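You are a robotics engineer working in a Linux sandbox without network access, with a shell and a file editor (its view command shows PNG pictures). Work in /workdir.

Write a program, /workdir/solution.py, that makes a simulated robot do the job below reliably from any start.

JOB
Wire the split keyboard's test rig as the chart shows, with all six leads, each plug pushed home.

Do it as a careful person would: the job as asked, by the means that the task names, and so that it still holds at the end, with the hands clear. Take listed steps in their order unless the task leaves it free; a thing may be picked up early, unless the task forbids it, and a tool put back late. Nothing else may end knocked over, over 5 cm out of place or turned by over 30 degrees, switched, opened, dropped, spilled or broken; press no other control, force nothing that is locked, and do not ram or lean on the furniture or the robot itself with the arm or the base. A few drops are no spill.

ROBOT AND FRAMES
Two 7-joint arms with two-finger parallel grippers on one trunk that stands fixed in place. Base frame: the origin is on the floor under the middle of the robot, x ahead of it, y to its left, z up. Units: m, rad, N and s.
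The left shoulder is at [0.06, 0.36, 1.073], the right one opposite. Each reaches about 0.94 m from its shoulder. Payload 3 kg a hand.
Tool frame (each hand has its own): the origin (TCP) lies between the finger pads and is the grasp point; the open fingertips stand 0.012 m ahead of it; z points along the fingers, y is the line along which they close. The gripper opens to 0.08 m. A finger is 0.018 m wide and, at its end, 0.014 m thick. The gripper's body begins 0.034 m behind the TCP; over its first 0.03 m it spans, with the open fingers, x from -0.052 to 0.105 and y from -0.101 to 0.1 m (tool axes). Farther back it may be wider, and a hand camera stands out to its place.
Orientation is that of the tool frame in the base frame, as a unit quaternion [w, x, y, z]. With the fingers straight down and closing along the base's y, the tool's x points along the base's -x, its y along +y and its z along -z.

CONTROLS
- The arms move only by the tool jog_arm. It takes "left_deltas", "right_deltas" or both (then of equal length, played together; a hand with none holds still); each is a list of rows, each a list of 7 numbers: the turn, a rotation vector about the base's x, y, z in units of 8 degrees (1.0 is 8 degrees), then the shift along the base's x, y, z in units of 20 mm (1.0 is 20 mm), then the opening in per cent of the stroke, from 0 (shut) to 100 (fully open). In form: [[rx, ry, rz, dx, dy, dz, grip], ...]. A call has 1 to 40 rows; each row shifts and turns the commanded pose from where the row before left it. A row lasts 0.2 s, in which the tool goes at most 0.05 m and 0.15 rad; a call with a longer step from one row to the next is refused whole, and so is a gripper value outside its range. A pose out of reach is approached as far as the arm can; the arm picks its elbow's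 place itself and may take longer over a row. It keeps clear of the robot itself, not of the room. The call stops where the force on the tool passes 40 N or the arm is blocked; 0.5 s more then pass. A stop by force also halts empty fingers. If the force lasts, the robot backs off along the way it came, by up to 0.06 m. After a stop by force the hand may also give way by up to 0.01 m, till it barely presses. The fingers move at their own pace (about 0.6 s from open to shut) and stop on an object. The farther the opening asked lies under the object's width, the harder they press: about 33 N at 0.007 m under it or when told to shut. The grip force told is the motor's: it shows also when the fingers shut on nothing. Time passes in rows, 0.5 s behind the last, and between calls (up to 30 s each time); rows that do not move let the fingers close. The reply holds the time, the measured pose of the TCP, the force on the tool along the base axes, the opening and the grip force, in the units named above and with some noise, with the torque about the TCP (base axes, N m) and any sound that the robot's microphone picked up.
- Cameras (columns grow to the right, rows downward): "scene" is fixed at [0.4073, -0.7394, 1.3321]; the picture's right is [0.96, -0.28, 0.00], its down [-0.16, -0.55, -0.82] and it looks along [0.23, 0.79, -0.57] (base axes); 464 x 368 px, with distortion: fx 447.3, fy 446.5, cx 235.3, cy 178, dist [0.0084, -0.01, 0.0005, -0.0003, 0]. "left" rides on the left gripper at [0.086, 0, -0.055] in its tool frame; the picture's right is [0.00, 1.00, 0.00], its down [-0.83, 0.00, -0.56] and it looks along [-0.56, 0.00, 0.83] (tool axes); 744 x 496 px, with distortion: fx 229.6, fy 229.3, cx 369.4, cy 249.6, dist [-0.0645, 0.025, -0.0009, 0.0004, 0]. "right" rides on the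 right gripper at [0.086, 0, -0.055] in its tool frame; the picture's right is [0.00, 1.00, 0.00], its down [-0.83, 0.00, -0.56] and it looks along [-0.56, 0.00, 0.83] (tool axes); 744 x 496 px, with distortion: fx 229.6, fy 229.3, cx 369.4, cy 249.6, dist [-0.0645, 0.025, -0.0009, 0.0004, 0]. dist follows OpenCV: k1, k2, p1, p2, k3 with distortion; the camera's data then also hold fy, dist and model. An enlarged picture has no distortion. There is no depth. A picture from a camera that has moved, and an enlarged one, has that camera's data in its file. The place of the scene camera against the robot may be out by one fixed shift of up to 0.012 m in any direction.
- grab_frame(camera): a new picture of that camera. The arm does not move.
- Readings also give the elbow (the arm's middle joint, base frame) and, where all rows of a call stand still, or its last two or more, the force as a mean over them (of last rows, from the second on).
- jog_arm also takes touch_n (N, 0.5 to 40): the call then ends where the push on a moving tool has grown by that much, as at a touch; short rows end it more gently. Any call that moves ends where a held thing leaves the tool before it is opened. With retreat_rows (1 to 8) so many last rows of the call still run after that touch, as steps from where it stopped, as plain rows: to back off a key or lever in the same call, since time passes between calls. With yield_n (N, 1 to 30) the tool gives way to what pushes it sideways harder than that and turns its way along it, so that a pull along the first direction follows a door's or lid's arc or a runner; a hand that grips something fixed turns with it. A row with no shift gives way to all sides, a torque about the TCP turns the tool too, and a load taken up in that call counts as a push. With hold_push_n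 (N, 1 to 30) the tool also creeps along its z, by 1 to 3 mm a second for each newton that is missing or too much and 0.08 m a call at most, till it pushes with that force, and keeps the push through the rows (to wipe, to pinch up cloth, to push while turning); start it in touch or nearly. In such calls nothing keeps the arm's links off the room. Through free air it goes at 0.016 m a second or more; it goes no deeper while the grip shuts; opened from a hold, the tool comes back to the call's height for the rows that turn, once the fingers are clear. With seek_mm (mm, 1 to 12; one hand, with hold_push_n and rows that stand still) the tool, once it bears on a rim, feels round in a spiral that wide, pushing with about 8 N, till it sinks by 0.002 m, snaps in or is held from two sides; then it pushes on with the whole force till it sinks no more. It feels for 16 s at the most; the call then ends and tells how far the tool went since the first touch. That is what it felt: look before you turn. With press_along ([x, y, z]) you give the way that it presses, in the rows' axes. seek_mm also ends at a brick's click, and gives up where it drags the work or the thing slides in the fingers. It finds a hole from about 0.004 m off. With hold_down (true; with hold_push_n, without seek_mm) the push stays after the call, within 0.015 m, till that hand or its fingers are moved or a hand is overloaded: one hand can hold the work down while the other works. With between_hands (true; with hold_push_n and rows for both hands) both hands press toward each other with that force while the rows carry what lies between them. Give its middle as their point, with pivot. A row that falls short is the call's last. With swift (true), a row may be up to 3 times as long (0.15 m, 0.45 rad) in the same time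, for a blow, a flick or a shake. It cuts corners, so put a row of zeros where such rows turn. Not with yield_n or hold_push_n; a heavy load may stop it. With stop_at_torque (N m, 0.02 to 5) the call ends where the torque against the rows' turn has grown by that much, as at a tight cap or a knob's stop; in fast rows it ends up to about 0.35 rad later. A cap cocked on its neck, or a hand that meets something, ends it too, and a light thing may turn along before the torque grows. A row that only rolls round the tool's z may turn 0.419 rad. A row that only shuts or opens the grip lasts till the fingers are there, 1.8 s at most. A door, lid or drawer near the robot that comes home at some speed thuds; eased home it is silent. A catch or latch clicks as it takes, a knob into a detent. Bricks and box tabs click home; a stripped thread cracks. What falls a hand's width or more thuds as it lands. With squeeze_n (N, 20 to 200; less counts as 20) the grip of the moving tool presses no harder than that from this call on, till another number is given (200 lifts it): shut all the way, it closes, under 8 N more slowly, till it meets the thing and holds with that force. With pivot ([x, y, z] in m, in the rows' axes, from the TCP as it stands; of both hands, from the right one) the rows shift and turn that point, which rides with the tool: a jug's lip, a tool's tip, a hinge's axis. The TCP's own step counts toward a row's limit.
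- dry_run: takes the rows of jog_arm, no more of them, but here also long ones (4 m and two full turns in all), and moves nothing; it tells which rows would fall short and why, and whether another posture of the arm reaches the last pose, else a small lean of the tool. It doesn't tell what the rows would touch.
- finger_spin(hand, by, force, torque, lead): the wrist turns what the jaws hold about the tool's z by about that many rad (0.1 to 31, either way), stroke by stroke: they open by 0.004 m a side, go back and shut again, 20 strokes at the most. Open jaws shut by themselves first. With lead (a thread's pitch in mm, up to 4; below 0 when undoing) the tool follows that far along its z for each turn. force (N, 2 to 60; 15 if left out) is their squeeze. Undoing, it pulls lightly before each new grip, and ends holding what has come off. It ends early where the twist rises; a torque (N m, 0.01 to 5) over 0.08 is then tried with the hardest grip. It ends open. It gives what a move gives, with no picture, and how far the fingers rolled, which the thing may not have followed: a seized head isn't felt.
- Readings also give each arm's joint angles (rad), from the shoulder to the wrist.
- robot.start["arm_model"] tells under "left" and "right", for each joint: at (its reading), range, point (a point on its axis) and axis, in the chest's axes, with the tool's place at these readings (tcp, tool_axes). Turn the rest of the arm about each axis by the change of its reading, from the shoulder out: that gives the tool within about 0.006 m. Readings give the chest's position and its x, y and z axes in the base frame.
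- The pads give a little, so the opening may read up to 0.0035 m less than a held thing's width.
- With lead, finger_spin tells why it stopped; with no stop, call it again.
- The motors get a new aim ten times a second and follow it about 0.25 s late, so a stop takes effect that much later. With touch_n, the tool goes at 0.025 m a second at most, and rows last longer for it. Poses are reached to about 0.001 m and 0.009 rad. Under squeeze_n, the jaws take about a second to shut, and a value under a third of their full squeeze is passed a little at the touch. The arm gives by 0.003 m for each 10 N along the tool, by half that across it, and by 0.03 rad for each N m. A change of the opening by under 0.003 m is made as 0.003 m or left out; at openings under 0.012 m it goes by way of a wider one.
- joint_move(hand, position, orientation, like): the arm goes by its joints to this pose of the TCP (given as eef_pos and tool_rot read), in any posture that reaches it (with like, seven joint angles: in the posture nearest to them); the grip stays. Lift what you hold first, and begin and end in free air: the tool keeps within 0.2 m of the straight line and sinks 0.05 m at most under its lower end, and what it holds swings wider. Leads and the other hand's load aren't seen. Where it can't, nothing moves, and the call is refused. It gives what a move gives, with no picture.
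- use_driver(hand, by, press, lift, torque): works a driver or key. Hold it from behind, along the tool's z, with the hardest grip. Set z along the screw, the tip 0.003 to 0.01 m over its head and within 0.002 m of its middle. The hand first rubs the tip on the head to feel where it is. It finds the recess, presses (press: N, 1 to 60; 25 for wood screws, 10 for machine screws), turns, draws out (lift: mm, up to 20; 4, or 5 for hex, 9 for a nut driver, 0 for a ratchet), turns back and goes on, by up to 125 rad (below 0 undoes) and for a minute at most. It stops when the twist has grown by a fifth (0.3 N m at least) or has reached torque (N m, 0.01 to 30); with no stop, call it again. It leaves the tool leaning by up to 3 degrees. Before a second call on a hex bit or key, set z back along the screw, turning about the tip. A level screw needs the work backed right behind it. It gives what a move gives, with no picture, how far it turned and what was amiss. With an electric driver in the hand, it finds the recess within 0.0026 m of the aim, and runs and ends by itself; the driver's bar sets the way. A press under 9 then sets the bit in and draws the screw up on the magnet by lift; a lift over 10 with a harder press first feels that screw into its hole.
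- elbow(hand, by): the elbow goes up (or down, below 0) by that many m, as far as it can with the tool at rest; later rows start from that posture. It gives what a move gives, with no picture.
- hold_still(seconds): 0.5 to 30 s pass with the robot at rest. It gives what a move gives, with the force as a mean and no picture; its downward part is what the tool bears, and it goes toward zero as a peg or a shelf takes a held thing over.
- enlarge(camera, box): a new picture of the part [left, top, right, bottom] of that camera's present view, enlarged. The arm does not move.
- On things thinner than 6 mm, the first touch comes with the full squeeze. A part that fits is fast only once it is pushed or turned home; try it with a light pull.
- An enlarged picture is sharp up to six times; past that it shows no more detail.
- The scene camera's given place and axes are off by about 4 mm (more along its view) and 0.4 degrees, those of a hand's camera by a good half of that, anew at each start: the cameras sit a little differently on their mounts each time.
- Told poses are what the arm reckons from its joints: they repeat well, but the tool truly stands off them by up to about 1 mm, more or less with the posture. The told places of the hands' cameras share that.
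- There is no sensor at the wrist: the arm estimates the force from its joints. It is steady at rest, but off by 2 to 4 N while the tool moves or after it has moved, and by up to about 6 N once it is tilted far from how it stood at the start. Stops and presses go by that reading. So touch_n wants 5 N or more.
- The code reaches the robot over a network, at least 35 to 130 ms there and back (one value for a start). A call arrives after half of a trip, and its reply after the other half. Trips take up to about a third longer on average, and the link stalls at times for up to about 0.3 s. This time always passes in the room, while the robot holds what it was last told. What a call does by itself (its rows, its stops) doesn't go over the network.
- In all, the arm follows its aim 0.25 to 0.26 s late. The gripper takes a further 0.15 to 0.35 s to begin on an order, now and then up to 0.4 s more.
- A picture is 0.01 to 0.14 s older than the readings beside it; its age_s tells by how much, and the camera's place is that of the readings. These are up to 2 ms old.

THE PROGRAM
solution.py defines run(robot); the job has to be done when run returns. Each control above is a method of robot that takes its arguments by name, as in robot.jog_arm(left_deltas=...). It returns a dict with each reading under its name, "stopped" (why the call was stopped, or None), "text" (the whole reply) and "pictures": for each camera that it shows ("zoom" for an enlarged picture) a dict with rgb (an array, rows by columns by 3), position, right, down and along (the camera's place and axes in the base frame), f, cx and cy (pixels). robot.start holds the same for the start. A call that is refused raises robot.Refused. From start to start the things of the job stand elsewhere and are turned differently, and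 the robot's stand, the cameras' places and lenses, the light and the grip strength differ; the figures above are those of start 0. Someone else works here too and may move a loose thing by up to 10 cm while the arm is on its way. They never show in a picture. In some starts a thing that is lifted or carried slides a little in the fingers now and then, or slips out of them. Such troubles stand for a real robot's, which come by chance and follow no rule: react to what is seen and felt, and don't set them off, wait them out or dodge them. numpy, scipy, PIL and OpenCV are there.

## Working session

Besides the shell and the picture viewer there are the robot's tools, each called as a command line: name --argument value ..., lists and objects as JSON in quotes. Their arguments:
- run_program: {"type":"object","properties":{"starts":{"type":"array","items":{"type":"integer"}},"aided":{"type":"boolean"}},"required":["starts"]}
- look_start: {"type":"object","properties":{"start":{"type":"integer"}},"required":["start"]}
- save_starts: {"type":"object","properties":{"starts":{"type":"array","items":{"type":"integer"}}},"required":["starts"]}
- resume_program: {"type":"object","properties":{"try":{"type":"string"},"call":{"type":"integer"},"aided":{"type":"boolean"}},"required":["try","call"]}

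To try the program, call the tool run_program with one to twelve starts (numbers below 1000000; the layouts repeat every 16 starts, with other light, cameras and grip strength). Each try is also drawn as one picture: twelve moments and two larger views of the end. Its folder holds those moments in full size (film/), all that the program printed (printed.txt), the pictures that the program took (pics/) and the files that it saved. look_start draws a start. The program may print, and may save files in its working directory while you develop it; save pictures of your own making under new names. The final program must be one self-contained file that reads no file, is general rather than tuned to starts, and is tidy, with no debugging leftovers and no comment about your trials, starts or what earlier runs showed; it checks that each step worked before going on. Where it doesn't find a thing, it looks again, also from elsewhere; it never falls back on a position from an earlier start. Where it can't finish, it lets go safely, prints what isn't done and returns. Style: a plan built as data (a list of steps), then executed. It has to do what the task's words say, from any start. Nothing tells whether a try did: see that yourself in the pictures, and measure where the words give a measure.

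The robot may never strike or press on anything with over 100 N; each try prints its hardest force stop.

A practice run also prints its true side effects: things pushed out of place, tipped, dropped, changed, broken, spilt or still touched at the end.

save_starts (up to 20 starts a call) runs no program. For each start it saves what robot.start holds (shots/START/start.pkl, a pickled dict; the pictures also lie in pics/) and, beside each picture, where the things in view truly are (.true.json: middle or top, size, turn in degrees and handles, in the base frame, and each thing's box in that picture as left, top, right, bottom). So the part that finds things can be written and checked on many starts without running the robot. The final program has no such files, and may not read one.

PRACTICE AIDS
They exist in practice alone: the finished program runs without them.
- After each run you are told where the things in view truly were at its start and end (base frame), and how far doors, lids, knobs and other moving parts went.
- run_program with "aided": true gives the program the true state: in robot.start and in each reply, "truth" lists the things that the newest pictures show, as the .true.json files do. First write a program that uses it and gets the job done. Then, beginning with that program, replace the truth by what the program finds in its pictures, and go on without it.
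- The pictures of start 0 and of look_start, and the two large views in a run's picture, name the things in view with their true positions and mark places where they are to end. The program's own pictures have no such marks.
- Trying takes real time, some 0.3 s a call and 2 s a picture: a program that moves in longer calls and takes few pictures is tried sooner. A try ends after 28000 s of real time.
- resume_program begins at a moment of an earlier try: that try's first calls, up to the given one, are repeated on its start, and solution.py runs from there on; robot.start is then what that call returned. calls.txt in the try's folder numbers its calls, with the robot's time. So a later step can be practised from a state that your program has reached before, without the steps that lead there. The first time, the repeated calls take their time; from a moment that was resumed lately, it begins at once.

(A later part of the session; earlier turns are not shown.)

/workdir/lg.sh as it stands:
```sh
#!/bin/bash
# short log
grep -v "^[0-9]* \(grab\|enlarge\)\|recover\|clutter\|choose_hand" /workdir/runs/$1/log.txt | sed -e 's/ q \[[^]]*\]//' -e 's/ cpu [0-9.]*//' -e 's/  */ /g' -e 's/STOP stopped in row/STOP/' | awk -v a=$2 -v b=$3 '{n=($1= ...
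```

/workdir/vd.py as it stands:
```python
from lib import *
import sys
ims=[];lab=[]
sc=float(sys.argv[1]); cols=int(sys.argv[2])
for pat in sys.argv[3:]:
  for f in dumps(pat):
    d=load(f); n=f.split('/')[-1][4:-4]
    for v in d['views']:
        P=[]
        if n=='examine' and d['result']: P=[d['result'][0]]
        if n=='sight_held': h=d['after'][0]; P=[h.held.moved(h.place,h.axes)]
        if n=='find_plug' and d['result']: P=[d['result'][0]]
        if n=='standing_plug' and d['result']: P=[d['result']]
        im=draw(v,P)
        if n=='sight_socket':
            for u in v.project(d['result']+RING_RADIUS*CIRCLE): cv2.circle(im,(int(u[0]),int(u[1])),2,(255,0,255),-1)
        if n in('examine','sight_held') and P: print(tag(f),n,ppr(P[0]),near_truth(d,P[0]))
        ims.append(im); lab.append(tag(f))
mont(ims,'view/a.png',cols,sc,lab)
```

run_program --starts '[33,35,34,44]' --aided true

```text
start 33: the program did not end by itself; ended at 372 s after 264 calls; force stops 0; side effects: rig power lead is still touched; picture: runs/010_start33/film.png
truly, at the start (base frame, m): yellow scan lead middle [0.616, 0.353, 0.743]; yellow plug middle [0.718, 0.391, 0.745], turned -81.0 degrees; yellow plug middle [0.724, 0.349, 0.745], turned -81.0 degrees; red power lead middle [0.62, 0.246, 0.744]; red plug middle [0.725, 0.272, 0.746], turned -83.0 degrees; red plug middle [0.725, 0.233, 0.746], turned -93.0 degrees; blue link lead middle [0.614, 0.191, 0.744]; blue plug middle [0.717, 0.157, 0.745], turned -116.0 degrees; blue plug middle [0.697, 0.122, 0.745], turned -124.0 degrees; white usb lead middle [0.567, 0.025, 0.742]; white plug middle [0.663, 0.071, 0.744], turned -75.0 degrees; white plug middle [0.674, 0.031, 0.744], turned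 -75.0 degrees; red power lead middle [0.571, -0.04, 0.743]; red plug middle [0.677, -0.025, 0.746], turned -94.0 degrees; red plug middle [0.674, -0.067, 0.746], turned -94.0 degrees; yellow scan lead middle [0.618, -0.124, 0.743]
truly, at the end (base frame, m): yellow scan lead middle [0.615, 0.353, 0.743]; yellow plug middle [0.718, 0.391, 0.745], turned -81.0 degrees; yellow plug middle [0.721, 0.359, 0.745], turned -69.0 degrees; red power lead middle [0.677, 0.214, 0.862]; red plug middle [0.75, 0.173, 0.786], turned -173.0 degrees; red plug middle [0.632, 0.219, 0.786], turned 23.0 degrees; blue link lead middle [0.603, 0.215, 0.744]; blue plug middle [0.696, 0.181, 0.746], turned 74.0 degrees; blue plug middle [0.69, 0.147, 0.746], turned 51.0 degrees; white usb lead middle [0.567, 0.025, 0.742]; white plug middle [0.663, 0.071, 0.744], turned -75.0 degrees; white plug middle [0.674, 0.031, 0.744], turned -75.0 degrees; red power lead middle [0.824, -0.022, 0.817]; red plug middle [0.791, -0.135, 0.793], turned -78.0 degrees; red plug middle [0.824, 0.072, 0.793], turned 94.0 degrees; yellow scan lead middle [0.618, -0.124, 0.743]
plug the white lead into tester USB: the plug is no longer where it was seen
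plug the white lead into tester USB: the plug is no longer where it was seen
plug the white lead into tester USB: the plug is no longer where it was seen
plug the white lead into left USB: the plug is no longer where it was seen

start 35: the program ran to its end; ended at 1185 s after 809 calls; force stops 1, the hardest at 40 N; side effects: none; picture: runs/010_start35/film.png
truly, at the start (base frame, m): yellow scan lead middle [0.626, 0.179, 0.743]; yellow plug middle [0.737, 0.18, 0.745], turned -109.0 degrees; yellow plug middle [0.723, 0.14, 0.745], turned -109.0 degrees; red power lead middle [0.56, -0.008, 0.744]; red plug middle [0.656, 0.043, 0.746], turned -73.0 degrees; red plug middle [0.664, 0.003, 0.746], turned -78.0 degrees; blue link lead middle [0.584, -0.053, 0.743]; blue plug middle [0.691, -0.043, 0.745], turned -86.0 degrees; blue plug middle [0.689, -0.081, 0.745], turned -95.0 degrees; white usb lead middle [0.614, -0.13, 0.742]; white plug middle [0.721, -0.128, 0.744], turned -100.0 degrees; white plug middle [0.713, -0.169, 0.744], turned -100.0 degrees; red power lead middle [0.604, -0.275, 0.743]; red plug middle [0.691, -0.212, 0.746], turned -65.0 degrees; red plug middle [0.708, -0.25, 0.746], turned -65.0 degrees; yellow scan lead middle [0.594, -0.347, 0.743]
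truly, at the end (base frame, m): yellow scan lead middle [0.791, 0.004, 0.822]; yellow plug middle [0.743, -0.069, 0.791], turned 88.0 degrees; yellow plug middle [0.791, 0.072, 0.791], turned -57.0 degrees; red power lead middle [0.813, 0.004, 0.822]; red plug middle [0.786, -0.088, 0.794], turned 106.0 degrees; red plug middle [0.791, 0.112, 0.793], turned -99.0 degrees; blue link lead middle [0.726, -0.097, 0.786]; blue plug middle [0.596, -0.158, 0.746], turned -134.0 degrees; blue plug middle [0.791, -0.01, 0.791], turned 66.0 degrees; white usb lead middle [0.539, -0.257, 0.765]; white plug middle [0.553, -0.33, 0.744], turned 88.0 degrees; white plug middle [0.524, -0.124, 0.746], turned 160.0 degrees; red power lead middle [0.835, -0.221, 0.813]; red plug middle [0.789, -0.135, 0.793], turned 86.0 degrees; red plug middle [0.792, -0.328, 0.793], turned -117.0 degrees; yellow scan lead middle [0.821, -0.212, 0.812]
plug the white lead into tester USB: the right arm fell short: None
laying the plug down: the right arm fell short: stopped in row 4 (right hand): the force on the tool passed its limit at 40 N (the readings are from after the stop); the commanded pose is now the measured one
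plug the white lead into left USB: the plug could not be made to lie well
plug the white lead into left USB: the plug could not be made to lie well
plug the white lead into left USB: the left arm has no clear way
plug the blue lead into right LINK: the plug did not go home
plug the blue lead into right LINK: the right arm fell short: None
plug the blue lead into right LINK: the plug did not go home
Not done: plug the white lead into left USB; plug the blue lead into right LINK

start 34: the program did not end by itself; ended at 1180 s after 930 calls; force stops 1, the hardest at 40 N; side effects: none; picture: runs/010_start34/film.png
truly, at the start (base frame, m): yellow scan lead middle [0.58, 0.218, 0.743]; yellow plug middle [0.686, 0.242, 0.745], turned -88.0 degrees; yellow plug middle [0.687, 0.2, 0.745], turned -88.0 degrees; red power lead middle [0.599, 0.111, 0.743]; red plug middle [0.703, 0.138, 0.746], turned -87.0 degrees; red plug middle [0.705, 0.096, 0.746], turned -87.0 degrees; blue link lead middle [0.597, 0.046, 0.743]; blue plug middle [0.704, 0.065, 0.745], turned -91.0 degrees; blue plug middle [0.703, 0.023, 0.745], turned -91.0 degrees; white usb lead middle [0.613, -0.085, 0.745]; white plug middle [0.705, -0.034, 0.744], turned -72.0 degrees; white plug middle [0.718, -0.075, 0.744], turned -72.0 degrees; red power lead middle [0.519, -0.074, 0.742]; red plug middle [0.625, -0.062, 0.746], turned -95.0 degrees; red plug middle [0.621, -0.103, 0.746], turned -95.0 degrees; yellow scan lead middle [0.557, -0.216, 0.743]
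truly, at the end (base frame, m): yellow scan lead middle [0.764, 0.08, 0.787]; yellow plug middle [0.791, 0.035, 0.791], turned 82.0 degrees; yellow plug middle [0.618, 0.154, 0.745], turned -116.0 degrees; red power lead middle [0.724, 0.048, 0.759]; red plug middle [0.689, -0.011, 0.746], turned 40.0 degrees; red plug middle [0.618, 0.168, 0.746], turned 58.0 degrees; blue link lead middle [0.605, 0.028, 0.743]; blue plug middle [0.705, 0.063, 0.746], turned -89.0 degrees; blue plug middle [0.715, 0.03, 0.745], turned -85.0 degrees; white usb lead middle [0.736, 0.056, 0.776]; white plug middle [0.654, 0.107, 0.749], turned 119.0 degrees; white plug middle [0.791, -0.01, 0.793], turned 90.0 degrees; red power lead middle [0.829, -0.12, 0.816]; red plug middle [0.791, -0.227, 0.793], turned -90.0 degrees; red plug middle [0.833, -0.034, 0.793], turned 100.0 degrees; yellow scan lead middle [0.804, -0.128, 0.816]
plug the red lead into tester POWER L: the left arm fell short: None
plug the red lead into tester POWER L: the fingers came down on something
plug the red lead into tester POWER L: the fingers came down on something
plug the red lead into left POWER: the fingers came down on something
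plug the red lead into left POWER: the fingers came down on something
plug the red lead into left POWER: the fingers came down on something
plug the white lead into tester USB: the plug is no longer where it was seen
plug the white lead into tester USB: the right arm fell short: None
laying the plug down: the right arm has no clear way
plug the white lead into left USB: the plug could not be made to lie well
plug the white lead into left USB: the plug could not be made to lie well
plug the white lead into left USB: the plug could not be made to lie well
plug the yellow lead into left SCAN: the fingers came down on something
plug the yellow lead into left SCAN: the fingers came down on something
plug the yellow lead into left SCAN: the fingers came down on something

start 44: the program did not end by itself; ended at 632 s after 465 calls; force stops 0; side effects: none; picture: runs/010_start44/film.png
truly, at the start (base frame, m): yellow scan lead middle [0.473, 0.079, 0.742]; yellow plug middle [0.575, 0.117, 0.745], turned -81.0 degrees; yellow plug middle [0.582, 0.076, 0.745], turned -81.0 degrees; red power lead middle [0.574, 0.035, 0.743]; red plug middle [0.681, 0.053, 0.746], turned -99.0 degrees; red plug middle [0.674, 0.012, 0.746], turned -99.0 degrees; blue link lead middle [0.541, -0.046, 0.743]; blue plug middle [0.649, -0.029, 0.745], turned -93.0 degrees; blue plug middle [0.647, -0.071, 0.745], turned -93.0 degrees; white usb lead middle [0.551, -0.206, 0.742]; white plug middle [0.642, -0.151, 0.744], turned -71.0 degrees; white plug middle [0.656, -0.191, 0.744], turned -71.0 degrees; red power lead middle [0.468, -0.177, 0.742]; red plug middle [0.573, -0.158, 0.746], turned -91.0 degrees; red plug middle [0.572, -0.2, 0.746], turned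 -90.0 degrees; yellow scan lead middle [0.508, -0.306, 0.743]
truly, at the end (base frame, m): yellow scan lead middle [0.473, 0.079, 0.742]; yellow plug middle [0.575, 0.117, 0.745], turned -81.0 degrees; yellow plug middle [0.582, 0.076, 0.745], turned -81.0 degrees; red power lead middle [0.674, -0.053, 0.751]; red plug middle [0.662, -0.078, 0.753], turned 105.0 degrees; red plug middle [0.565, 0.022, 0.746], turned -118.0 degrees; blue link lead middle [0.541, -0.044, 0.743]; blue plug middle [0.65, -0.029, 0.746], turned -92.0 degrees; blue plug middle [0.646, -0.065, 0.745], turned -88.0 degrees; white usb lead middle [0.677, -0.055, 0.754]; white plug middle [0.615, -0.072, 0.753], turned 83.0 degrees; white plug middle [0.652, 0.041, 0.744], turned 82.0 degrees; red power lead middle [0.759, -0.215, 0.807]; red plug middle [0.741, -0.327, 0.793], turned -106.0 degrees; red plug middle [0.783, -0.134, 0.793], turned 89.0 degrees; yellow scan lead middle [0.508, -0.306, 0.743]
plug the red lead into tester POWER L: the right arm fell short: None
plug the red lead into tester POWER L: the plug could not be measured
plug the red lead into tester POWER L: the plug could not be measured
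plug the red lead into left POWER: the fingers came down on something
plug the red lead into left POWER: the fingers came down on something
plug the red lead into left POWER: the fingers came down on something
plug the white lead into tester USB: the right arm fell short: None
plug the white lead into tester USB: the plug could not be made to lie well
```

```bash
cd /workdir; for s in 33 34 44; do tail -n 4 runs/010_start$s/log.txt | cut -c1-200; echo; done; sed -i 's/\\|recover\\|clutter\\|choose_hand/\\|recover\\|elbow_room\\|loose_plugs\\|> [0-9]* \\(plug_in\\|let_go\\|bring_round\\|insert\\|hang_and\\)/; s/STOP stopped in row\/STOP\//STOP stopped in row . (.* hand)\/STOP\/'"'"' -e '"'"'s\/; the commanded pose now lies on the row.s line, as far along as the tool got\/\/'"'"' -e '"'"'s\/; the commanded pose is now the measured one\/\/'"'"' -e '"'"'s\/the force on the tool changed by as much as was asked\/touch\/'"'"' -e '"'"'s\/it sank and bears again, or is held from two sides\/sank\/'"'"' -e '"'"'s\/the [a-z]* tool went since the first touch\/went\//' lg.sh; cat lg.sh; ./lg.sh 010_start33 30 175 175
```

```text
  > 199 recover [. [plug the white lead into left USB <function _watch.<locals>.g at 0x7f4bca1df920> [white left USB]]] -> None cpu 0.0
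== 199 plug_in [. white left USB]
200 t370 jog_a l 19 [0.6322, 0.1606, 0.9104] z [-0.18 -0.   -0.98] gap 0.08 F [1.5, 0.0, -2.0] q [-0.02  0.48  0.38  1.84 -0.13  1.02  0.42]  heard: pop
202 grab_frame 

658 t1177 jog_a r 4 [0.7312, -0.0399, 0.8353] z [ 0.13 -0.   -0.99] gap 0.0799 F [-0.9, -3.0, 1.9] q [ 0.58  0.84 -0.16  1.46  0.08  0.73  0.43] 
660 enlarge [407, 120, 541, 248]
661 t1179 jog_a r 2 [0.7319, 0.0349, 0.8346] z [ 0.14 -0.   -0.99] gap 0.0799 F [0.2, -1.2, 2.0] q [ 0.65  0.97 -0.15  1.22  0.06  0.84  0.53] 
663 enlarge [291, 118, 430, 248]

326 t624 joint r 0 [0.3702, -0.5001, 0.9696] z [ 0.5   0.5  -0.71] gap 0.0255 F [-0.7, 1.4, 0.9] q [-0.46 -0.47 -0.28  2.9   0.92  0.88 -2.17] 
327 t626 jog_a r 1 [0.3702, -0.5001, 0.9697] z [ 0.5   0.5  -0.71] gap 0.0798 F [-0.5, 1.2, 0.9] q [-0.46 -0.47 -0.28  2.9   0.92  0.88 -2.17] 
328 t630 joint l 0 [0.5814, 0.0395, 0.9099] z [-0.18 -0.   -0.98] gap 0.0802 F [-0.2, 1.5, -1.0] q [ 0.58  0.46 -0.06  1.83  0.14  1.01  0.44] 
330 grab_frame 

#!/bin/bash
# short log
grep -v "^[0-9]* \(grab\|enlarge\)\|recover\|elbow_room\|loose_plugs\|> [0-9]* \(plug_in\|let_go\|bring_round\|insert\|hang_and\)" /workdir/runs/$1/log.txt | sed -e 's/ q \[[^]]*\]//' -e 's/ cpu [0-9.]*//' -e 's/  */ /g' -e 's/STOP stopped in row . (.* hand)/STOP/' -e 's/; the commanded pose now lies on the row.s line, as far along as the tool got//' -e 's/; the commanded pose is now the measured one//' -e 's/the force on the tool changed by as much as was asked/touch/' -e 's/it sank and bears again, or is held from two sides/sank/' -e 's/the [a-z]* tool went since the first touch/went/' | awk -v a=$2 -v b=$3 '{n=($1=="=="||$1==">")?$2:$1; if(n+0>0)m=n+0; if(m>=a&&m<=b)print}' | cut -c1-${4:-200}
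31 t59 jog_a r 14 [0.719, 0.009, 0.9004] z [ 0.18 0. -0.98] gap 0.08 F [0.4, 0.6, 0.8] 
34 t64 joint r 0 [0.7186, 0.0682, 0.8599] z [ 0.94 0. -0.35] gap 0.08 F [-1.2, -1.3, 1.9] 
 > 36 survey [.] -> None
== 36 plug_in [. red tester POWER L]
37 t68 jog_a r 5 [0.7184, 0.0678, 1.04] z [ 0.94 0. -0.35] gap 0.08 F [-2.2, -0.5, -0.6] 
38 t72 joint r 0 [0.3697, -0.5003, 1.04] z [ 0.5 0.5 -0.71] gap 0.08 F [-1.2, 0.9, 0.8] 
39 t73 jog_a r 2 [0.3697, -0.4997, 0.9704] z [ 0.5 0.5 -0.71] gap 0.08 F [-1.5, -0.4, 0.8] 
40 t77 joint l 0 [0.6318, 0.2134, 0.9094] z [-0.18 -0. -0.98] gap 0.08 F [0.3, -0.5, 1.2] 
 > 42 find_plug [. red tester POWER L] -> [<red [0.7276 0.2725 0.746 ] az10 p0.0 r0 q0.99> .]
43 t80 jog_a l 4 [0.7434, 0.2041, 0.8372] z [ 0.13 0.02 -0.99] gap 0.08 F [0.6, 0.0, -0.9] 
46 t83 jog_a l 2 [0.7307, 0.277, 0.8359] z [ 0.14 0.03 -0.99] gap 0.08 F [0.6, 1.6, -0.9] 
 > 48 examine [left <red [0.7276 0.2725 0.746 ] az10 p0.0 r0 q0.99>] -> [<red [0.7251 0.2722 0.7467] az8 p0.6 r0 q0.79> .]
49 t86 jog_a l 3 [0.7172, 0.2717, 0.8151] z [ 0.44 0.06 -0.9 ] gap 0.0302 F [2.0, 0.7, -1.9] 
50 t88 jog_a l 3 [0.7168, 0.2712, 0.7719] z [ 0.44 0.06 -0.9 ] gap 0.0302 F [1.6, -1.3, -2.2] 
51 t91 jog_a l 9 [0.7165, 0.2717, 0.7551] z [ 0.45 0.06 -0.89] gap 0.0302 F [0.8, -2.0, 0.6] 
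52 t92 jog_a l 1 [0.7163, 0.2725, 0.7552] z [ 0.44 0.06 -0.89] gap 0.0111 F [1.1, 0.6, 0.8] 
 > 52 close_on [left held([-3.9379 -0. 11.4965] ang 62.8 q0.00) <red [0.7251 0.2722 0.7467] az8 p0.6 r0 q0.79> [0.7169 0.2711 0.7544] M 0.0300] -> None
53 t97 jog_a l 19 [0.5916, 0.2447, 1.1592] z [ 0.44 0.06 -0.89] gap 0.0111 F [1.7, 1.4, -1.5] 
 > 55 free_spot [. . red [0.5916 0.2446 0.74 ]] -> [0.5796 0.2566 0.742 ]
56 t104 joint l 0 [0.5176, 0.2664, 1.1601] z [-0.18 0. -0.98] gap 0.0111 F [-0.3, -0.6, -0.4] 
57 joint_move REFUSED it found no way there; nothing moved
58 t106 joint l 0 [0.606, 0.3597, 1.2237] z [ 0.63 0.53 -0.57] gap 0.0111 F [2.0, 0.5, -3.6] 
59 t109 joint l 0 [0.5171, 0.2658, 1.1398] z [ 0.89 0. -0.46] gap 0.0111 F [0.9, 1.2, -1.2] 
60 t114 jog_a l 22 [0.6393, 0.1981, 0.8905] z [ 0.89 -0.01 -0.46] gap 0.0111 F [3.2, 1.6, -1.6] 
61 t117 jog_a l 12 [0.7895, 0.1147, 0.8363] z [ 0.89 -0. -0.46] gap 0.0111 F [2.2, 1.1, -1.6] 
 > 63 sight_held [left held([-2.7611 -0.5685 9.918 ] ang 63.3 q0.81)] -> None
 > 64 sight_socket [left held([-2.7611 -0.5685 9.918 ] ang 63.3 q0.81) tester POWER L] -> [0.833 0.1142 0.78 ]
65 t122 jog_a l 8 [0.8255, 0.1139, 0.8122] z [ 0.89 0. -0.45] gap 0.0111 F [2.5, -1.3, -1.2] 
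66 t127 jog_a l 3 [0.825, 0.1136, 0.801] z [ 0.91 0. -0.43] gap 0.0111 F [0.7, 1.1, 2.8] STOP: sank went: [-0.0004, -0.0001, -0.0074] heard: snap
67 t128 jog_a l 1 [0.8248, 0.1135, 0.801] z [ 0.91 0. -0.43] gap 0.0211 F [3.7, 0.5, -0.9] 
68 t131 jog_a l 11 [0.6817, 0.1144, 0.9195] z [ 0.91 0. -0.43] gap 0.0211 F [1.9, 1.7, -2.2] 
== 68 plug_in [. red left POWER]
69 t135 joint l 0 [0.6417, 0.2564, 0.9102] z [ 0. -0. -1.] gap 0.0211 F [-0.7, -0.8, -1.1] 
70 t137 jog_a l 1 [0.6418, 0.2563, 0.9101] z [ 0. -0. -1.] gap 0.08 F [-0.7, -0.8, -1.1] 
 > 72 find_plug [. red left POWER] -> [<red [0.5756 0.2065 0.746 ] az160 p0.0 r0 q1.00> .]
73 t140 jog_a l 5 [0.495, 0.1614, 0.8358] z [-0.13 0.05 -0.99] gap 0.08 F [0.9, -0.8, -0.8] 
76 t142 jog_a l 2 [0.5209, 0.2314, 0.836] z [-0.13 0.05 -0.99] gap 0.08 F [0.0, -2.6, -0.1] 
 > 78 examine [left <red [0.5756 0.2065 0.746 ] az160 p0.0 r0 q1.00>] -> [<red [0.5765 0.205 0.746 ] az161 p-0.1 r0 q0.80> .]
79 t146 jog_a l 2 [0.5761, 0.2051, 0.8157] z [ 0. 0. -1.] gap 0.02 F [0.3, 0.2, -1.3] 
80 t148 jog_a l 3 [0.5767, 0.2051, 0.774] z [ 0. 0. -1.] gap 0.02 F [-0.3, -0.1, -0.1] 
81 t150 jog_a l 9 [0.5766, 0.2054, 0.7551] z [-0. -0.01 -1. ] gap 0.02 F [1.2, -0.1, -0.2] 
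82 t151 jog_a l 1 [0.5764, 0.2045, 0.7558] z [-0. -0.01 -1. ] gap 0.0107 F [0.1, 0.0, 1.9] 
 > 82 close_on [left held([-0.0824 -0. 9.7639] ang 90.1 q0.00) <red [0.5765 0.205 0.746 ] az161 p-0.1 r0 q0.80> [0.5765 0.205 0.7555] M 0.0200] -> None
 > 82 free_spot [. . red [0.6016 0.2045 0.74 ]] -> [0.5916 0.1625 0.742 ]
83 t154 jog_a l 8 [0.592, 0.1624, 0.8491] z [-0. -0. -1.] gap 0.0107 F [-0.2, -0.3, -2.0] 
84 t155 jog_a l 1 [0.5914, 0.1627, 0.8501] z [ 0. -0. -1.] gap 0.0107 F [1.2, -0.5, -0.7] 
85 t156 jog_a l 4 [0.592, 0.1633, 0.7843] z [-0. -0. -1.] gap 0.0107 F [0.5, 0.5, -0.3] 
86 t159 jog_a l 9 [0.5923, 0.1626, 0.7599] z [-0. -0. -1.] gap 0.0107 F [-0.7, 0.9, -2.0] 
87 t160 jog_a l 1 [0.5915, 0.1623, 0.7602] z [-0. -0. -1.] gap 0.0207 F [-0.2, 1.5, -0.6] 
88 t162 jog_a l 5 [0.5914, 0.1626, 0.8398] z [-0. -0. -1.] gap 0.0207 F [-0.5, 1.0, -1.6] 
 > 88 lay_down [left red .] -> None
 > 88 shift_plug [left red <red [0.5765 0.205 0.746 ] az161 p-0.1 r0 q0.80> .] -> None
89 t163 jog_a l 3 [0.6419, 0.1621, 0.9099] z [-0. -0. -1.] gap 0.08 F [0.2, 0.4, -0.2] 
 > 91 find_plug [. red left POWER] -> [<red [0.5876 0.1664 0.746 ] az-170 p0.0 r0 q1.00> .]
92 t167 jog_a l 4 [0.5412, 0.0872, 0.8362] z [-0.14 -0.02 -0.99] gap 0.08 F [-0.8, -0.1, -1.1] 
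95 t170 jog_a l 2 [0.5279, 0.1601, 0.8355] z [-0.14 -0.02 -0.99] gap 0.08 F [0.7, -0.4, -0.1] 
 > 97 examine [left <red [0.5876 0.1664 0.746 ] az-170 p0.0 r0 q1.00>] -> [<red [0.5885 0.1658 0.7457] az-169 p-0.7 r0 q0.80> .]
98 t175 jog_a l 2 [0.5948, 0.1673, 0.8136] z [-0.27 -0.05 -0.96] gap 0.0299 F [-0.3, 0.1, 0.6] 
99 t176 jog_a l 3 [0.5953, 0.1678, 0.7717] z [-0.27 -0.05 -0.96] gap 0.0299 F [-0.7, -0.3, 0.0] 
100 t179 jog_a l 9 [0.5949, 0.1668, 0.7545] z [-0.26 -0.05 -0.96] gap 0.0299 F [-0.3, 0.1, 0.9] 
101 t180 jog_a l 1 [0.5949, 0.1668, 0.7545] z [-0.26 -0.05 -0.96] gap 0.0111 F [-0.4, 0.2, 1.0] 
 > 101 close_on [left held([-3.8763 -0. 10.2192] ang 75.3 q0.00) <red [0.5885 0.1658 0.7457] az-169 p-0.7 r0 q0.80> [0.5952 0.1671 0.7538] M 0.0300] -> None
102 t183 jog_a l 9 [0.6716, 0.1673, 0.8798] z [-0.26 -0.05 -0.96] gap 0.0111 F [-1.4, -1.0, -0.6] 
103 t187 joint l 0 [0.6717, 0.1672, 0.8801] z [ 0.92 0.3 -0.25] gap 0.0111 F [4.9, 1.8, -1.7] 
104 t190 jog_a l 12 [0.7483, 0.3092, 0.8335] z [ 0.92 0.29 -0.25] gap 0.0111 F [2.5, -0.7, -3.1] 
 > 106 sight_held [left held([-3.2941 -0.2157 8.592 ] ang 75.0 q0.82)] -> None
 > 107 sight_socket [left held([-3.2941 -0.2157 8.592 ] ang 75.0 q0.82) left POWER] -> [0.7909 0.3121 0.78 ]
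108 t195 jog_a l 8 [0.7842, 0.3096, 0.8096] z [ 0.92 0.3 -0.26] gap 0.0111 F [4.0, 1.2, -1.2] 
109 t200 jog_a l 3 [0.7831, 0.309, 0.7997] z [ 0.93 0.3 -0.23] gap 0.0111 F [1.1, -0.5, 3.0] STOP: sank went: [-0.0007, -0.0001, -0.0074] heard: snap
110 t202 jog_a l 1 [0.783, 0.309, 0.7996] z [ 0.93 0.3 -0.23] gap 0.0211 F [4.6, -0.2, -1.2] 
111 t204 jog_a l 10 [0.6824, 0.2983, 0.9194] z [ 0.93 0.3 -0.23] gap 0.0211 F [3.4, 0.1, -2.4] 
== 111 plug_in [. red tester POWER R]
112 t209 joint l 0 [0.632, -0.0332, 0.9102] z [-0.17 -0. -0.99] gap 0.0211 F [-1.2, -2.0, -0.3] 
113 t210 jog_a l 1 [0.6319, -0.0332, 0.91] z [-0.17 -0. -0.99] gap 0.08 F [-0.9, -2.2, -0.3] 
 > 115 find_plug [. red tester POWER R] -> [<red [ 0.6756 -0.0654 0.746 ] az0 p0.0 r0 q0.99> .]
116 t213 jog_a l 4 [0.7311, 0.0041, 0.8368] z [ 0.13 -0. -0.99] gap 0.08 F [0.7, 0.5, -0.7] 
119 t216 jog_a l 2 [0.7316, -0.07, 0.8362] z [ 0.14 0. -0.99] gap 0.08 F [1.0, -0.6, -1.2] 
 > 121 examine [left <red [ 0.6756 -0.0654 0.746 ] az0 p0.0 r0 q0.99>] -> [<red [ 0.6752 -0.0666 0.746 ] az-4 p-0.3 r0 q0.80> .]
122 t219 jog_a l 3 [0.6664, -0.0667, 0.8141] z [ 0.46 -0.03 -0.89] gap 0.0304 F [0.5, 1.2, -1.5] 
123 t221 jog_a l 3 [0.6676, -0.0655, 0.7726] z [ 0.46 -0.03 -0.89] gap 0.0304 F [0.5, 2.1, -0.4] 
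124 t223 jog_a l 9 [0.6672, -0.0663, 0.7551] z [ 0.46 -0.03 -0.89] gap 0.0306 F [1.1, 2.2, 1.2] 
125 t225 jog_a l 1 [0.6671, -0.0663, 0.7551] z [ 0.46 -0.03 -0.89] gap 0.0108 F [1.0, 2.3, 1.7] 
 > 125 close_on [left held([-3.0759 0. 11.8113] ang 63.1 q0.00) <red [ 0.6752 -0.0666 0.746 ] az-4 p-0.3 r0 q0.80> [ 0.6669 -0.066 0.7543] M 0.0300] -> None
126 t229 jog_a l 19 [0.5918, -0.0634, 1.159] z [ 0.46 -0.03 -0.89] gap 0.0108 F [-0.5, 2.6, -1.7] 
 > 128 free_spot [. . red [ 0.5916 -0.0634 0.74 ]] -> [ 0.5836 -0.0494 0.742 ]
129 t236 joint l 0 [0.5209, -0.0577, 1.1602] z [-0.18 0. -0.98] gap 0.0109 F [1.5, -1.5, -1.5] 
130 t239 joint l 0 [0.5205, -0.0577, 1.1407] z [ 0.89 -0. -0.45] gap 0.0108 F [4.0, 1.0, -1.6] 
131 t244 jog_a l 22 [0.6475, 0.0005, 0.89] z [ 0.89 0. -0.46] gap 0.0108 F [3.9, 0.3, -0.6] 
132 t247 jog_a l 11 [0.7892, 0.0672, 0.8348] z [ 0.89 0. -0.45] gap 0.0108 F [2.8, 1.3, -0.7] 
 > 134 sight_held [left held([-1.0666 -0.0288 10.0964] ang 63.3 q0.77)] -> None
 > 135 sight_socket [left held([-1.0666 -0.0288 10.0964] ang 63.3 q0.77) tester POWER R] -> [0.8334 0.0666 0.78 ]
136 t251 jog_a l 8 [0.825, 0.0662, 0.8107] z [ 0.89 0. -0.45] gap 0.0108 F [1.7, 1.0, -0.9] 
137 t269 jog_a l 3 [0.8263, 0.0659, 0.8039] z [ 0.9 -0.03 -0.44] gap 0.0111 F [7.6, -1.6, 2.3] went: [0.0016, 0.0002, -0.0038]
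138 t271 jog_a l 8 [0.8258, 0.0659, 0.799] z [ 0.9 -0.03 -0.43] gap 0.0111 F [-1.2, 4.1, 30.0] heard: snap
139 t273 jog_a l 1 [0.8257, 0.066, 0.7989] z [ 0.9 -0.03 -0.43] gap 0.0211 F [4.2, 1.5, -1.1] 
140 t276 jog_a l 11 [0.6791, 0.0675, 0.9002] z [ 0.89 -0.03 -0.45] gap 0.0211 F [3.5, 1.3, 0.3] 
== 140 plug_in [. red right POWER]
141 t278 jog_a l 8 [0.6416, -0.0497, 0.9102] z [-0. 0. -1.] gap 0.08 F [-0.7, 0.4, 1.2] 
 > 143 find_plug [. red right POWER] -> [<red [ 0.6056 -0.0494 0.746 ] az-160 p0.0 r0 q1.00> .]
144 t281 jog_a l 4 [0.5255, -0.0033, 0.8363] z [-0.13 -0.05 -0.99] gap 0.08 F [0.1, 0.8, 0.1] 
147 t283 jog_a l 2 [0.5513, -0.075, 0.8358] z [-0.14 -0.05 -0.99] gap 0.08 F [-0.2, -0.3, -0.2] 
 > 149 examine [left <red [ 0.6056 -0.0494 0.746 ] az-160 p0.0 r0 q1.00>] -> [<red [ 0.605 -0.0499 0.7454] az-161 p-0.4 r0 q0.80> .]
150 t287 jog_a l 2 [0.6105, -0.0478, 0.8135] z [-0.25 -0.08 -0.96] gap 0.0296 F [1.3, -1.8, 1.1] 
151 t289 jog_a l 3 [0.6116, -0.0483, 0.7708] z [-0.25 -0.09 -0.96] gap 0.0296 F [0.3, -0.7, 0.2] 
152 t291 jog_a l 9 [0.6117, -0.0474, 0.7544] z [-0.25 -0.08 -0.96] gap 0.0296 F [-0.1, 0.3, 1.7] 
153 t292 jog_a l 1 [0.6117, -0.0474, 0.7544] z [-0.25 -0.08 -0.96] gap 0.0111 F [0.1, -0.5, 0.8] 
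 > 153 close_on [left held([-4.5352 0. 10.6089] ang 75.0 q0.00) <red [ 0.605 -0.0499 0.7454] az-161 p-0.4 r0 q0.80> [ 0.6114 -0.0477 0.7535] M 0.0300] -> None
154 t295 jog_a l 9 [0.6711, -0.0475, 0.8789] z [-0.25 -0.08 -0.96] gap 0.0111 F [-0.4, 0.3, -1.0] 
155 t299 joint l 0 [0.6718, -0.0472, 0.8802] z [ 0.97 0.03 -0.26] gap 0.0111 F [4.3, 0.8, -0.9] 
156 t301 jog_a l 9 [0.7477, -0.1341, 0.8346] z [ 0.97 0.03 -0.26] gap 0.0111 F [3.4, 1.1, -1.0] 
 > 158 sight_held [left held([-5.1988 -0.3754 9.8401] ang 75.0 q0.70)] -> None
 > 159 sight_socket [left held([-5.1988 -0.3754 9.8401] ang 75.0 q0.70) right POWER] -> [ 0.7913 -0.134 0.78 ]
160 t306 jog_a l 8 [0.7836, -0.134, 0.8126] z [ 0.96 0.04 -0.26] gap 0.0111 F [4.1, -1.7, -2.2] 
161 t309 jog_a l 3 [0.7831, -0.135, 0.8004] z [ 0.97 0.04 -0.23] gap 0.0111 F [2.0, 2.3, 4.3] STOP: sank went: [-0.0002, -0.0001, -0.008] heard: snap
162 t311 jog_a l 1 [0.783, -0.1351, 0.7994] z [ 0.97 0.04 -0.23] gap 0.0211 F [4.0, 1.4, 0.6] 
163 t314 jog_a l 10 [0.6823, -0.1365, 0.9206] z [ 0.97 0.04 -0.23] gap 0.0211 F [3.2, 0.9, -1.3] 
== 163 plug_in [. white tester USB]
164 t319 jog_a l 23 [0.6317, 0.1599, 0.9095] z [-0.17 0. -0.99] gap 0.08 F [-0.1, 0.6, -0.9] 
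 > 166 find_plug [. white tester USB] -> [<white [0.7776 0.3366 0.7445] az-150 p0.0 r0 q0.86> .]
167 t325 jog_a l 19 [0.8121, 0.2757, 0.8362] z [-0.12 -0.07 -0.99] gap 0.08 F [-0.5, -2.3, 2.7] 
170 t327 jog_a l 2 [0.7751, 0.3404, 0.8328] z [-0.12 -0.07 -0.99] gap 0.08 F [-0.1, -1.4, 0.2] 
 !! examine the plug is no longer where it was seen
 > 172 examine [left <white [0.7776 0.3366 0.7445] az-150 p0.0 r0 q0.86>] -> None
 !! plug_in the plug is no longer where it was seen
== 172 plug_in [. white tester USB]
173 t333 jog_a l 19 [0.6309, 0.1607, 0.9095] z [-0.17 0. -0.99] gap 0.08 F [1.1, 0.5, -1.2] 
 > 175 find_plug [. white tester USB] -> [<white [0.7736 0.339 0.7445] az-140 p0.0 r0 q0.85> .]
```

```bash
cd /workdir && tail -n 3 runs/010_start33/printed.txt runs/010_start44/printed.txt; ./lg.sh 010_start33 175 202 150 | grep -i "pop\|snap"; python vd.py 1.0 2 '010_start33/dump/166*' '010_start33/dump/172*' '010_start33/dump/072*'
```

```text
==> runs/010_start33/printed.txt <==
plug the white lead into tester USB: the plug is no longer where it was seen
plug the white lead into tester USB: the plug is no longer where it was seen
plug the white lead into left USB: the plug is no longer where it was seen

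==> runs/010_start44/printed.txt <==
plug the red lead into left POWER: the fingers came down on something
plug the white lead into tester USB: the right arm fell short: None
plug the white lead into tester USB: the plug could not be made to lie well
185 t350 jog_a l 8 [0.5748, 0.4231, 0.8375] z [ 0.06 0.11 -0.99] gap 0.08 F [-0.5, -0.7, -0.3] heard: pop
200 t370 jog_a l 19 [0.6322, 0.1606, 0.9104] z [-0.18 -0. -0.98] gap 0.08 F [1.5, 0.0, -2.0] heard: pop
```

View /workdir/view/a.png

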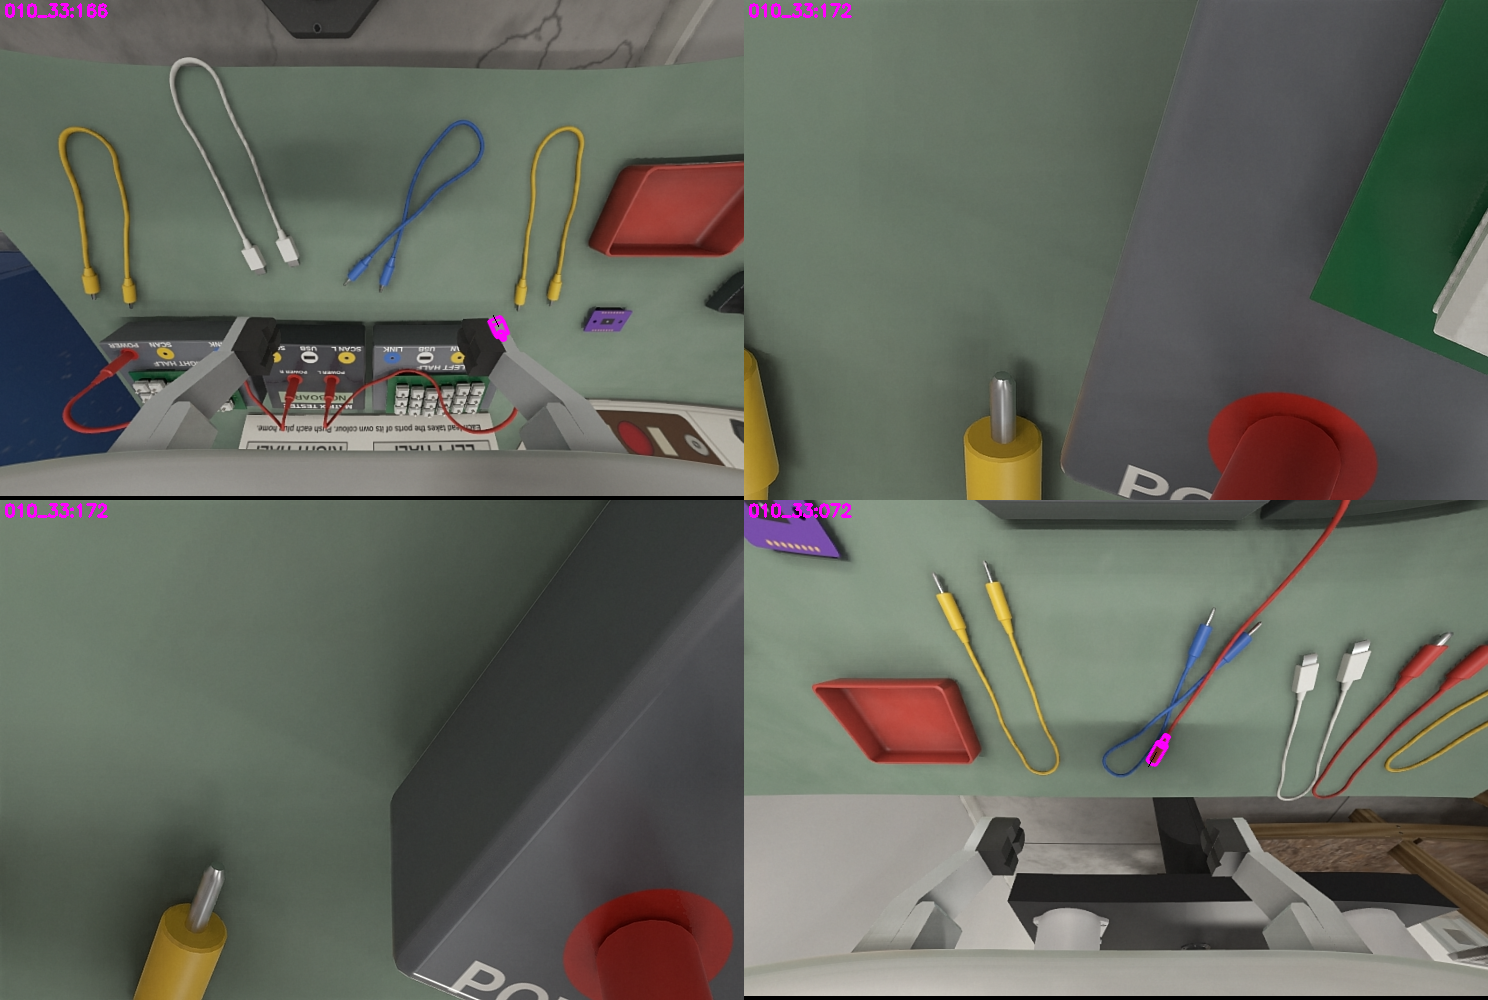

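```bash
cd /workdir && ./lg.sh 010_start35 30 900 210 | grep "==\|!!\|STOP\|went\|heard\|examine\|sight_held\|REFUS\|shift_\|topple\|free_spot" | sed -e 's/examine \[.*\] ->/examine/' -e 's/ F \[[^]]*\]//' -e 's/free_spot.*->/spot/' -e 's/sight_held \[[a-z]* held//' -e 's/shift_plug.*/shift/' -e 's/jog_a //' | awk '!/!! plug_in/' | cut -c1-150
```

```text
== 34 plug_in [. red tester POWER L]
 > 43 examine [<red [0.6565 0.0456 0.7446] az17 p0.8 r0 q0.79> .]
 > 50 spot [0.5866 0.0482 0.7428]
 > 56 ([0.3664 0.1761 9.7082] ang 65.9 q0.81)] -> None
59 t109 r 3 [0.8225, -0.0847, 0.7984] z [ 0.93 -0. -0.37] gap 0.0108 STOP: sank went: [-0.0005, -0.0001, -0.0076] heard: snap
== 61 plug_in [. red left POWER]
 > 70 examine [<red [0.61 0.0458 0.7458] az158 p0.6 r0 q0.80> .]
 > 79 ([-2.9994 0.2414 9.3344] ang 75.8 q0.73)] -> None
82 t147 r 3 [0.7814, 0.1131, 0.798] z [ 0.98 0. -0.21] gap 0.0106 STOP: sank went: [-0.0006, 0.0001, -0.0079] heard: snap
== 84 plug_in [. red tester POWER R]
 > 93 examine [<red [ 0.6912 -0.2094 0.7457] az25 p0.8 r-0 q0.79> .]
 > 100 spot [ 0.5846 -0.2633 0.7428]
102 joint_move REFUSED it found no way there; nothing moved
 > 108 ([-1.0858 0.3786 11.3434] ang 64.1 q0.81)] -> None
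111 t204 r 3 [0.8225, -0.1325, 0.7991] z [ 0.91 0. -0.41] gap 0.0108 STOP: sank went: [0.0002, -0.0001, -0.0075] heard: snap
== 113 plug_in [. red right POWER]
 > 123 examine [<red [ 0.5866 -0.2254 0.7456] az-155 p-0.9 r0 q0.80> .]
 > 132 ([-3.608 0.4753 9.5867] ang 73.8 q0.71)] -> None
135 t247 r 3 [0.7837, -0.3247, 0.7991] z [ 0.93 -0.28 -0.25] gap 0.0106 STOP: sank went: [-0.0004, 0.0003, -0.0076] heard: snap
== 137 plug_in [. white tester USB]
 > 147 examine [<white [ 0.7225 -0.1263 0.744 ] az-10 p1.1 r3 q0.72> .]
 > 154 spot [0.5906 0.0245 0.7428]
 > 160 ([-1.9658 0.4024 15.9866] ang 54.5 q0.67)] -> None
163 t311 r 3 [0.781, -0.098, 0.8089] z [ 0.81 -0. -0.59] gap 0.015 went: [0.0019, 0.01, 0.0]
 !! insert the right arm fell short: None
168 t323 r 4 [0.7018, -0.0997, 0.7891] z [-0.42 0. -0.91] gap 0.015 STOP: the force on the tool passed its limit at 40 N (the readings are from after 
 !! lay_down the right arm fell short: stopped in row 4 (right hand): the force on the tool passed its limit at 40 N (the readings are from after the 
== 170 plug_in [. white tester USB]
 > 181 examine [<white [0.6156 0.0483 0.7433] az108 p-0.4 r-2 q0.76> .]
 > 188 spot [0.5906 0.0265 0.7428]
 > 194 ([-4.561 0.4454 12.4605] ang 71.0 q0.79)] -> None
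197 t388 l 3 [0.7805, -0.1103, 0.7992] z [ 0.96 0.01 -0.29] gap 0.015 STOP: sank went: [-0.0006, -0.0007, -0.0074] heard: snap
== 199 plug_in [. white left USB]
 > 208 examine [<white [0.6036 0.0313 0.7468] az86 p0.7 r88 q0.81> .]
 > 211 topple [left <white [0.6036 0.0313 0.7468] az86 p0.7 r88 q0.81>] -> None
 > 221 examine [<white [0.6169 0.0277 0.7481] az69 p-0.1 r-95 q0.79> .]
 > 224 topple [left <white [0.6169 0.0277 0.7481] az69 p-0.1 r-95 q0.79>] -> None
 > 234 examine [<white [0.6293 0.0206 0.7476] az53 p-0.5 r-97 q0.73> .]
 > 237 topple [left <white [0.6293 0.0206 0.7476] az53 p-0.5 r-97 q0.73>] -> None
 > 247 examine [<white [0.6387 0.012 0.7481] az43 p0.6 r-99 q0.74> .]
 > 250 topple [left <white [0.6387 0.012 0.7481] az43 p0.6 r-99 q0.74>] -> None
== 252 plug_in [. white left USB]
 > 262 examine [<white [0.6466 0.0016 0.7481] az34 p0.1 r-100 q0.57> .]
 > 265 topple [left <white [0.6466 0.0016 0.7481] az34 p0.1 r-100 q0.57>] -> None
 > 275 examine [<white [ 0.6517 -0.0078 0.7481] az30 p-0.1 r73 q0.78> .]
 > 278 topple [left <white [ 0.6517 -0.0078 0.7481] az30 p-0.1 r73 q0.78>] -> None
 > 288 examine [<white [ 0.656 -0.017 0.7482] az29 p-0.2 r67 q0.74> .]
 > 291 topple [left <white [ 0.656 -0.017 0.7482] az29 p-0.2 r67 q0.74>] -> None
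 > 301 examine [<white [ 0.6613 -0.027 0.7478] az29 p0.7 r77 q0.74> .]
 > 304 topple [left <white [ 0.6613 -0.027 0.7478] az29 p0.7 r77 q0.74>] -> None
== 306 plug_in [. white left USB]
 !! examine the left arm has no clear way
 > 310 examine None
== 310 plug_in [. yellow tester SCAN L]
 > 319 examine [<yellow [0.7361 0.1805 0.745 ] az-20 p-3.2 r-0 q0.82> .]
 > 326 spot [0.5866 0.067 0.7428]
 > 332 ([-6.2456 0.2616 12.8438] ang 77.7 q0.71)] -> None
335 t661 l 3 [0.78, -0.0655, 0.8022] z [ 0.98 0.01 -0.19] gap 0.0095 STOP: sank went: [-0.0002, -0.0002, -0.0058]
336 t663 l 8 [0.7816, -0.0655, 0.7972] z [ 0.99 0.01 -0.17] gap 0.0095 heard: snap
== 338 plug_in [. yellow left SCAN]
 > 347 examine [<yellow [0.6106 0.0978 0.7448] az164 p2.9 r0 q0.79> .]
 > 356 ([-4.537 0.1479 10.1063] ang 80.0 q0.77)] -> None
359 t702 l 3 [0.7807, 0.0721, 0.7988] z [ 0.99 0. -0.14] gap 0.0095 STOP: sank went: [-0.0005, 0.0001, -0.0101] heard: snap
== 361 plug_in [. yellow tester SCAN R]
 > 372 examine [<yellow [ 0.7009 -0.365 0.7444] az1 p-2.5 r0 q0.76> .]
 > 379 spot [ 0.5906 -0.2841 0.7428]
 > 385 ([-1.8067 0.0237 11.6266] ang 70.7 q0.73)] -> None
388 t761 r 3 [0.7801, -0.1528, 0.7976] z [ 0.95 -0.1 -0.3 ] gap 0.0093 STOP: sank went: [-0.0001, 0.0001, -0.01] heard: snap
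== 390 plug_in [. yellow right SCAN]
 > 400 examine [<yellow [ 0.6578 -0.2433 0.7474] az-160 p8.5 r0 q0.78> .]
 > 409 ([-3.2746 0.2943 10.0301] ang 75.2 q0.75)] -> None
412 t805 r 3 [0.786, -0.2795, 0.7984] z [ 0.93 -0.28 -0.23] gap 0.0095 STOP: sank went: [0.0001, 0.0, -0.0105] heard: snap
== 414 plug_in [. blue left LINK]
 > 424 examine [<blue [ 0.6888 -0.0793 0.7441] az-7 p0.5 r0 q0.71> .]
429 t836 r 19 [0.5906, -0.142, 1.1585] z [ 0.3 -0.04 -0.95] gap 0.0097 heard: pop
 > 431 spot [ 0.5906 -0.1404 0.7428]
432 t842 joint r 0 [0.5294, -0.1509, 1.1606] z [-0.18 -0. -0.98] gap 0.0093 heard: thud, thud
 > 437 ([-2.4261 0.0496 13.706 ] ang 71.7 q0.66)] -> None
440 t862 r 3 [0.7769, -0.0074, 0.7999] z [ 0.96 -0.06 -0.28] gap 0.0091 STOP: sank went: [-0.0009, 0.0016, -0.0132] heard: snap
== 442 plug_in [. blue right LINK]
 > 451 examine [<blue [ 0.5903 -0.1177 0.7451] az-179 p-0.2 r0 q0.78> .]
 > 460 ([-3.2974 0.4814 10.5185] ang 75.8 q0.71)] -> None
463 t912 r 3 [0.7937, -0.2055, 0.8213] z [ 0.94 -0.23 -0.26] gap 0.0099 went: [0.0034, 0.0015, -0.0007]
 > 467 ([-3.1213 0.2376 10.3446] ang 75.5 q0.71)] -> None
470 t936 r 3 [0.7929, -0.2101, 0.8222] z [ 0.96 -0.12 -0.25] gap 0.0099 went: [0.0026, -0.0025, 0.0008]
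 > 474 ([-2.8375 0.1997 10.4229] ang 75.5 q0.71)] -> None
477 t959 r 3 [0.7947, -0.2071, 0.822] z [ 0.95 -0.15 -0.26] gap 0.0099 went: [0.0041, 0.0005, 0.0009]
 !! insert the plug did not go home
== 484 plug_in [. blue right LINK]
 > 493 examine [<blue [ 0.6146 -0.1555 0.7453] az142 p1.0 r0 q0.78> .]
 > 502 ([-4.1555 0.1609 11.4818] ang 78.0 q0.69)] -> None
505 t1024 r 3 [0.791, -0.2091, 0.8136] z [ 0.95 -0.02 -0.31] gap 0.0097 went: [0.0014, -0.0004, -0.0099]
 !! insert the right arm fell short: None
508 joint_move REFUSED it found no way there; nothing moved
== 514 plug_in [. blue right LINK]
 > 523 examine [<blue [ 0.6233 -0.1657 0.7445] az141 p-0.3 r0 q0.78> .]
 > 532 ([-4.1847 0.2258 11.3698] ang 76.6 q0.72)] -> None
535 t1102 r 3 [0.7915, -0.2029, 0.8229] z [ 0.96 -0.12 -0.24] gap 0.0097 went: [0.001, 0.0047, 0.001]
 > 539 ([-3.8509 0.0971 11.1463] ang 76.3 q0.70)] -> None
542 t1129 r 3 [0.7874, -0.2126, 0.8227] z [ 0.96 -0.14 -0.24] gap 0.0097 went: [-0.0026, -0.004, 0.0007]
 > 546 ([-3.6938 -0.0782 11.1372] ang 76.3 q0.70)] -> None
549 t1155 r 3 [0.7859, -0.2101, 0.8231] z [ 0.96 -0.17 -0.23] gap 0.0097 went: [-0.0041, -0.0025, 0.0013]
 !! insert the plug did not go home
552 joint_move REFUSED it found no way there; nothing moved
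```

```bash
cd /workdir && python vd.py 0.6 4 '010_start35/dump/16[01]*' '010_start35/dump/19[45]*' '010_start35/dump/202*' '010_start35/dump/208*' '010_start35/dump/461*' '010_start35/dump/445*' '010_start35/dump/417*' '010_start35/dump/333*' '010_start35/dump/438*'; ls runs/010_start35/dump | sed -n 20,30p
```

```text
010_35:160 sight_held white (0.7598 -0.1101 0.8289) az 0 pitch 72.3 roll -180 q 0.67 [ 3.5143  0.9222 -1.1129]
010_35:194 sight_held white (0.7544 -0.1094 0.8271) az -40 pitch 88.9 roll 141 q 0.79 [ 0.4123 -0.4238 -0.9003]
010_35:208 examine white (0.6036 0.0313 0.7468) az 86 pitch 0.7 roll 88 q 0.81 [ 0.5077  0.292  -1.1754]
010_35:208 examine white (0.6036 0.0313 0.7468) az 86 pitch 0.7 roll 88 q 0.81 [ 0.5077  0.292  -1.1754]
141_find_plug.pkl
147_examine.pkl
154_free_spot.pkl
160_sight_held.pkl
161_sight_socket.pkl
174_find_plug.pkl
181_examine.pkl
188_free_spot.pkl
194_sight_held.pkl
195_sight_socket.pkl
202_find_plug.pkl
```

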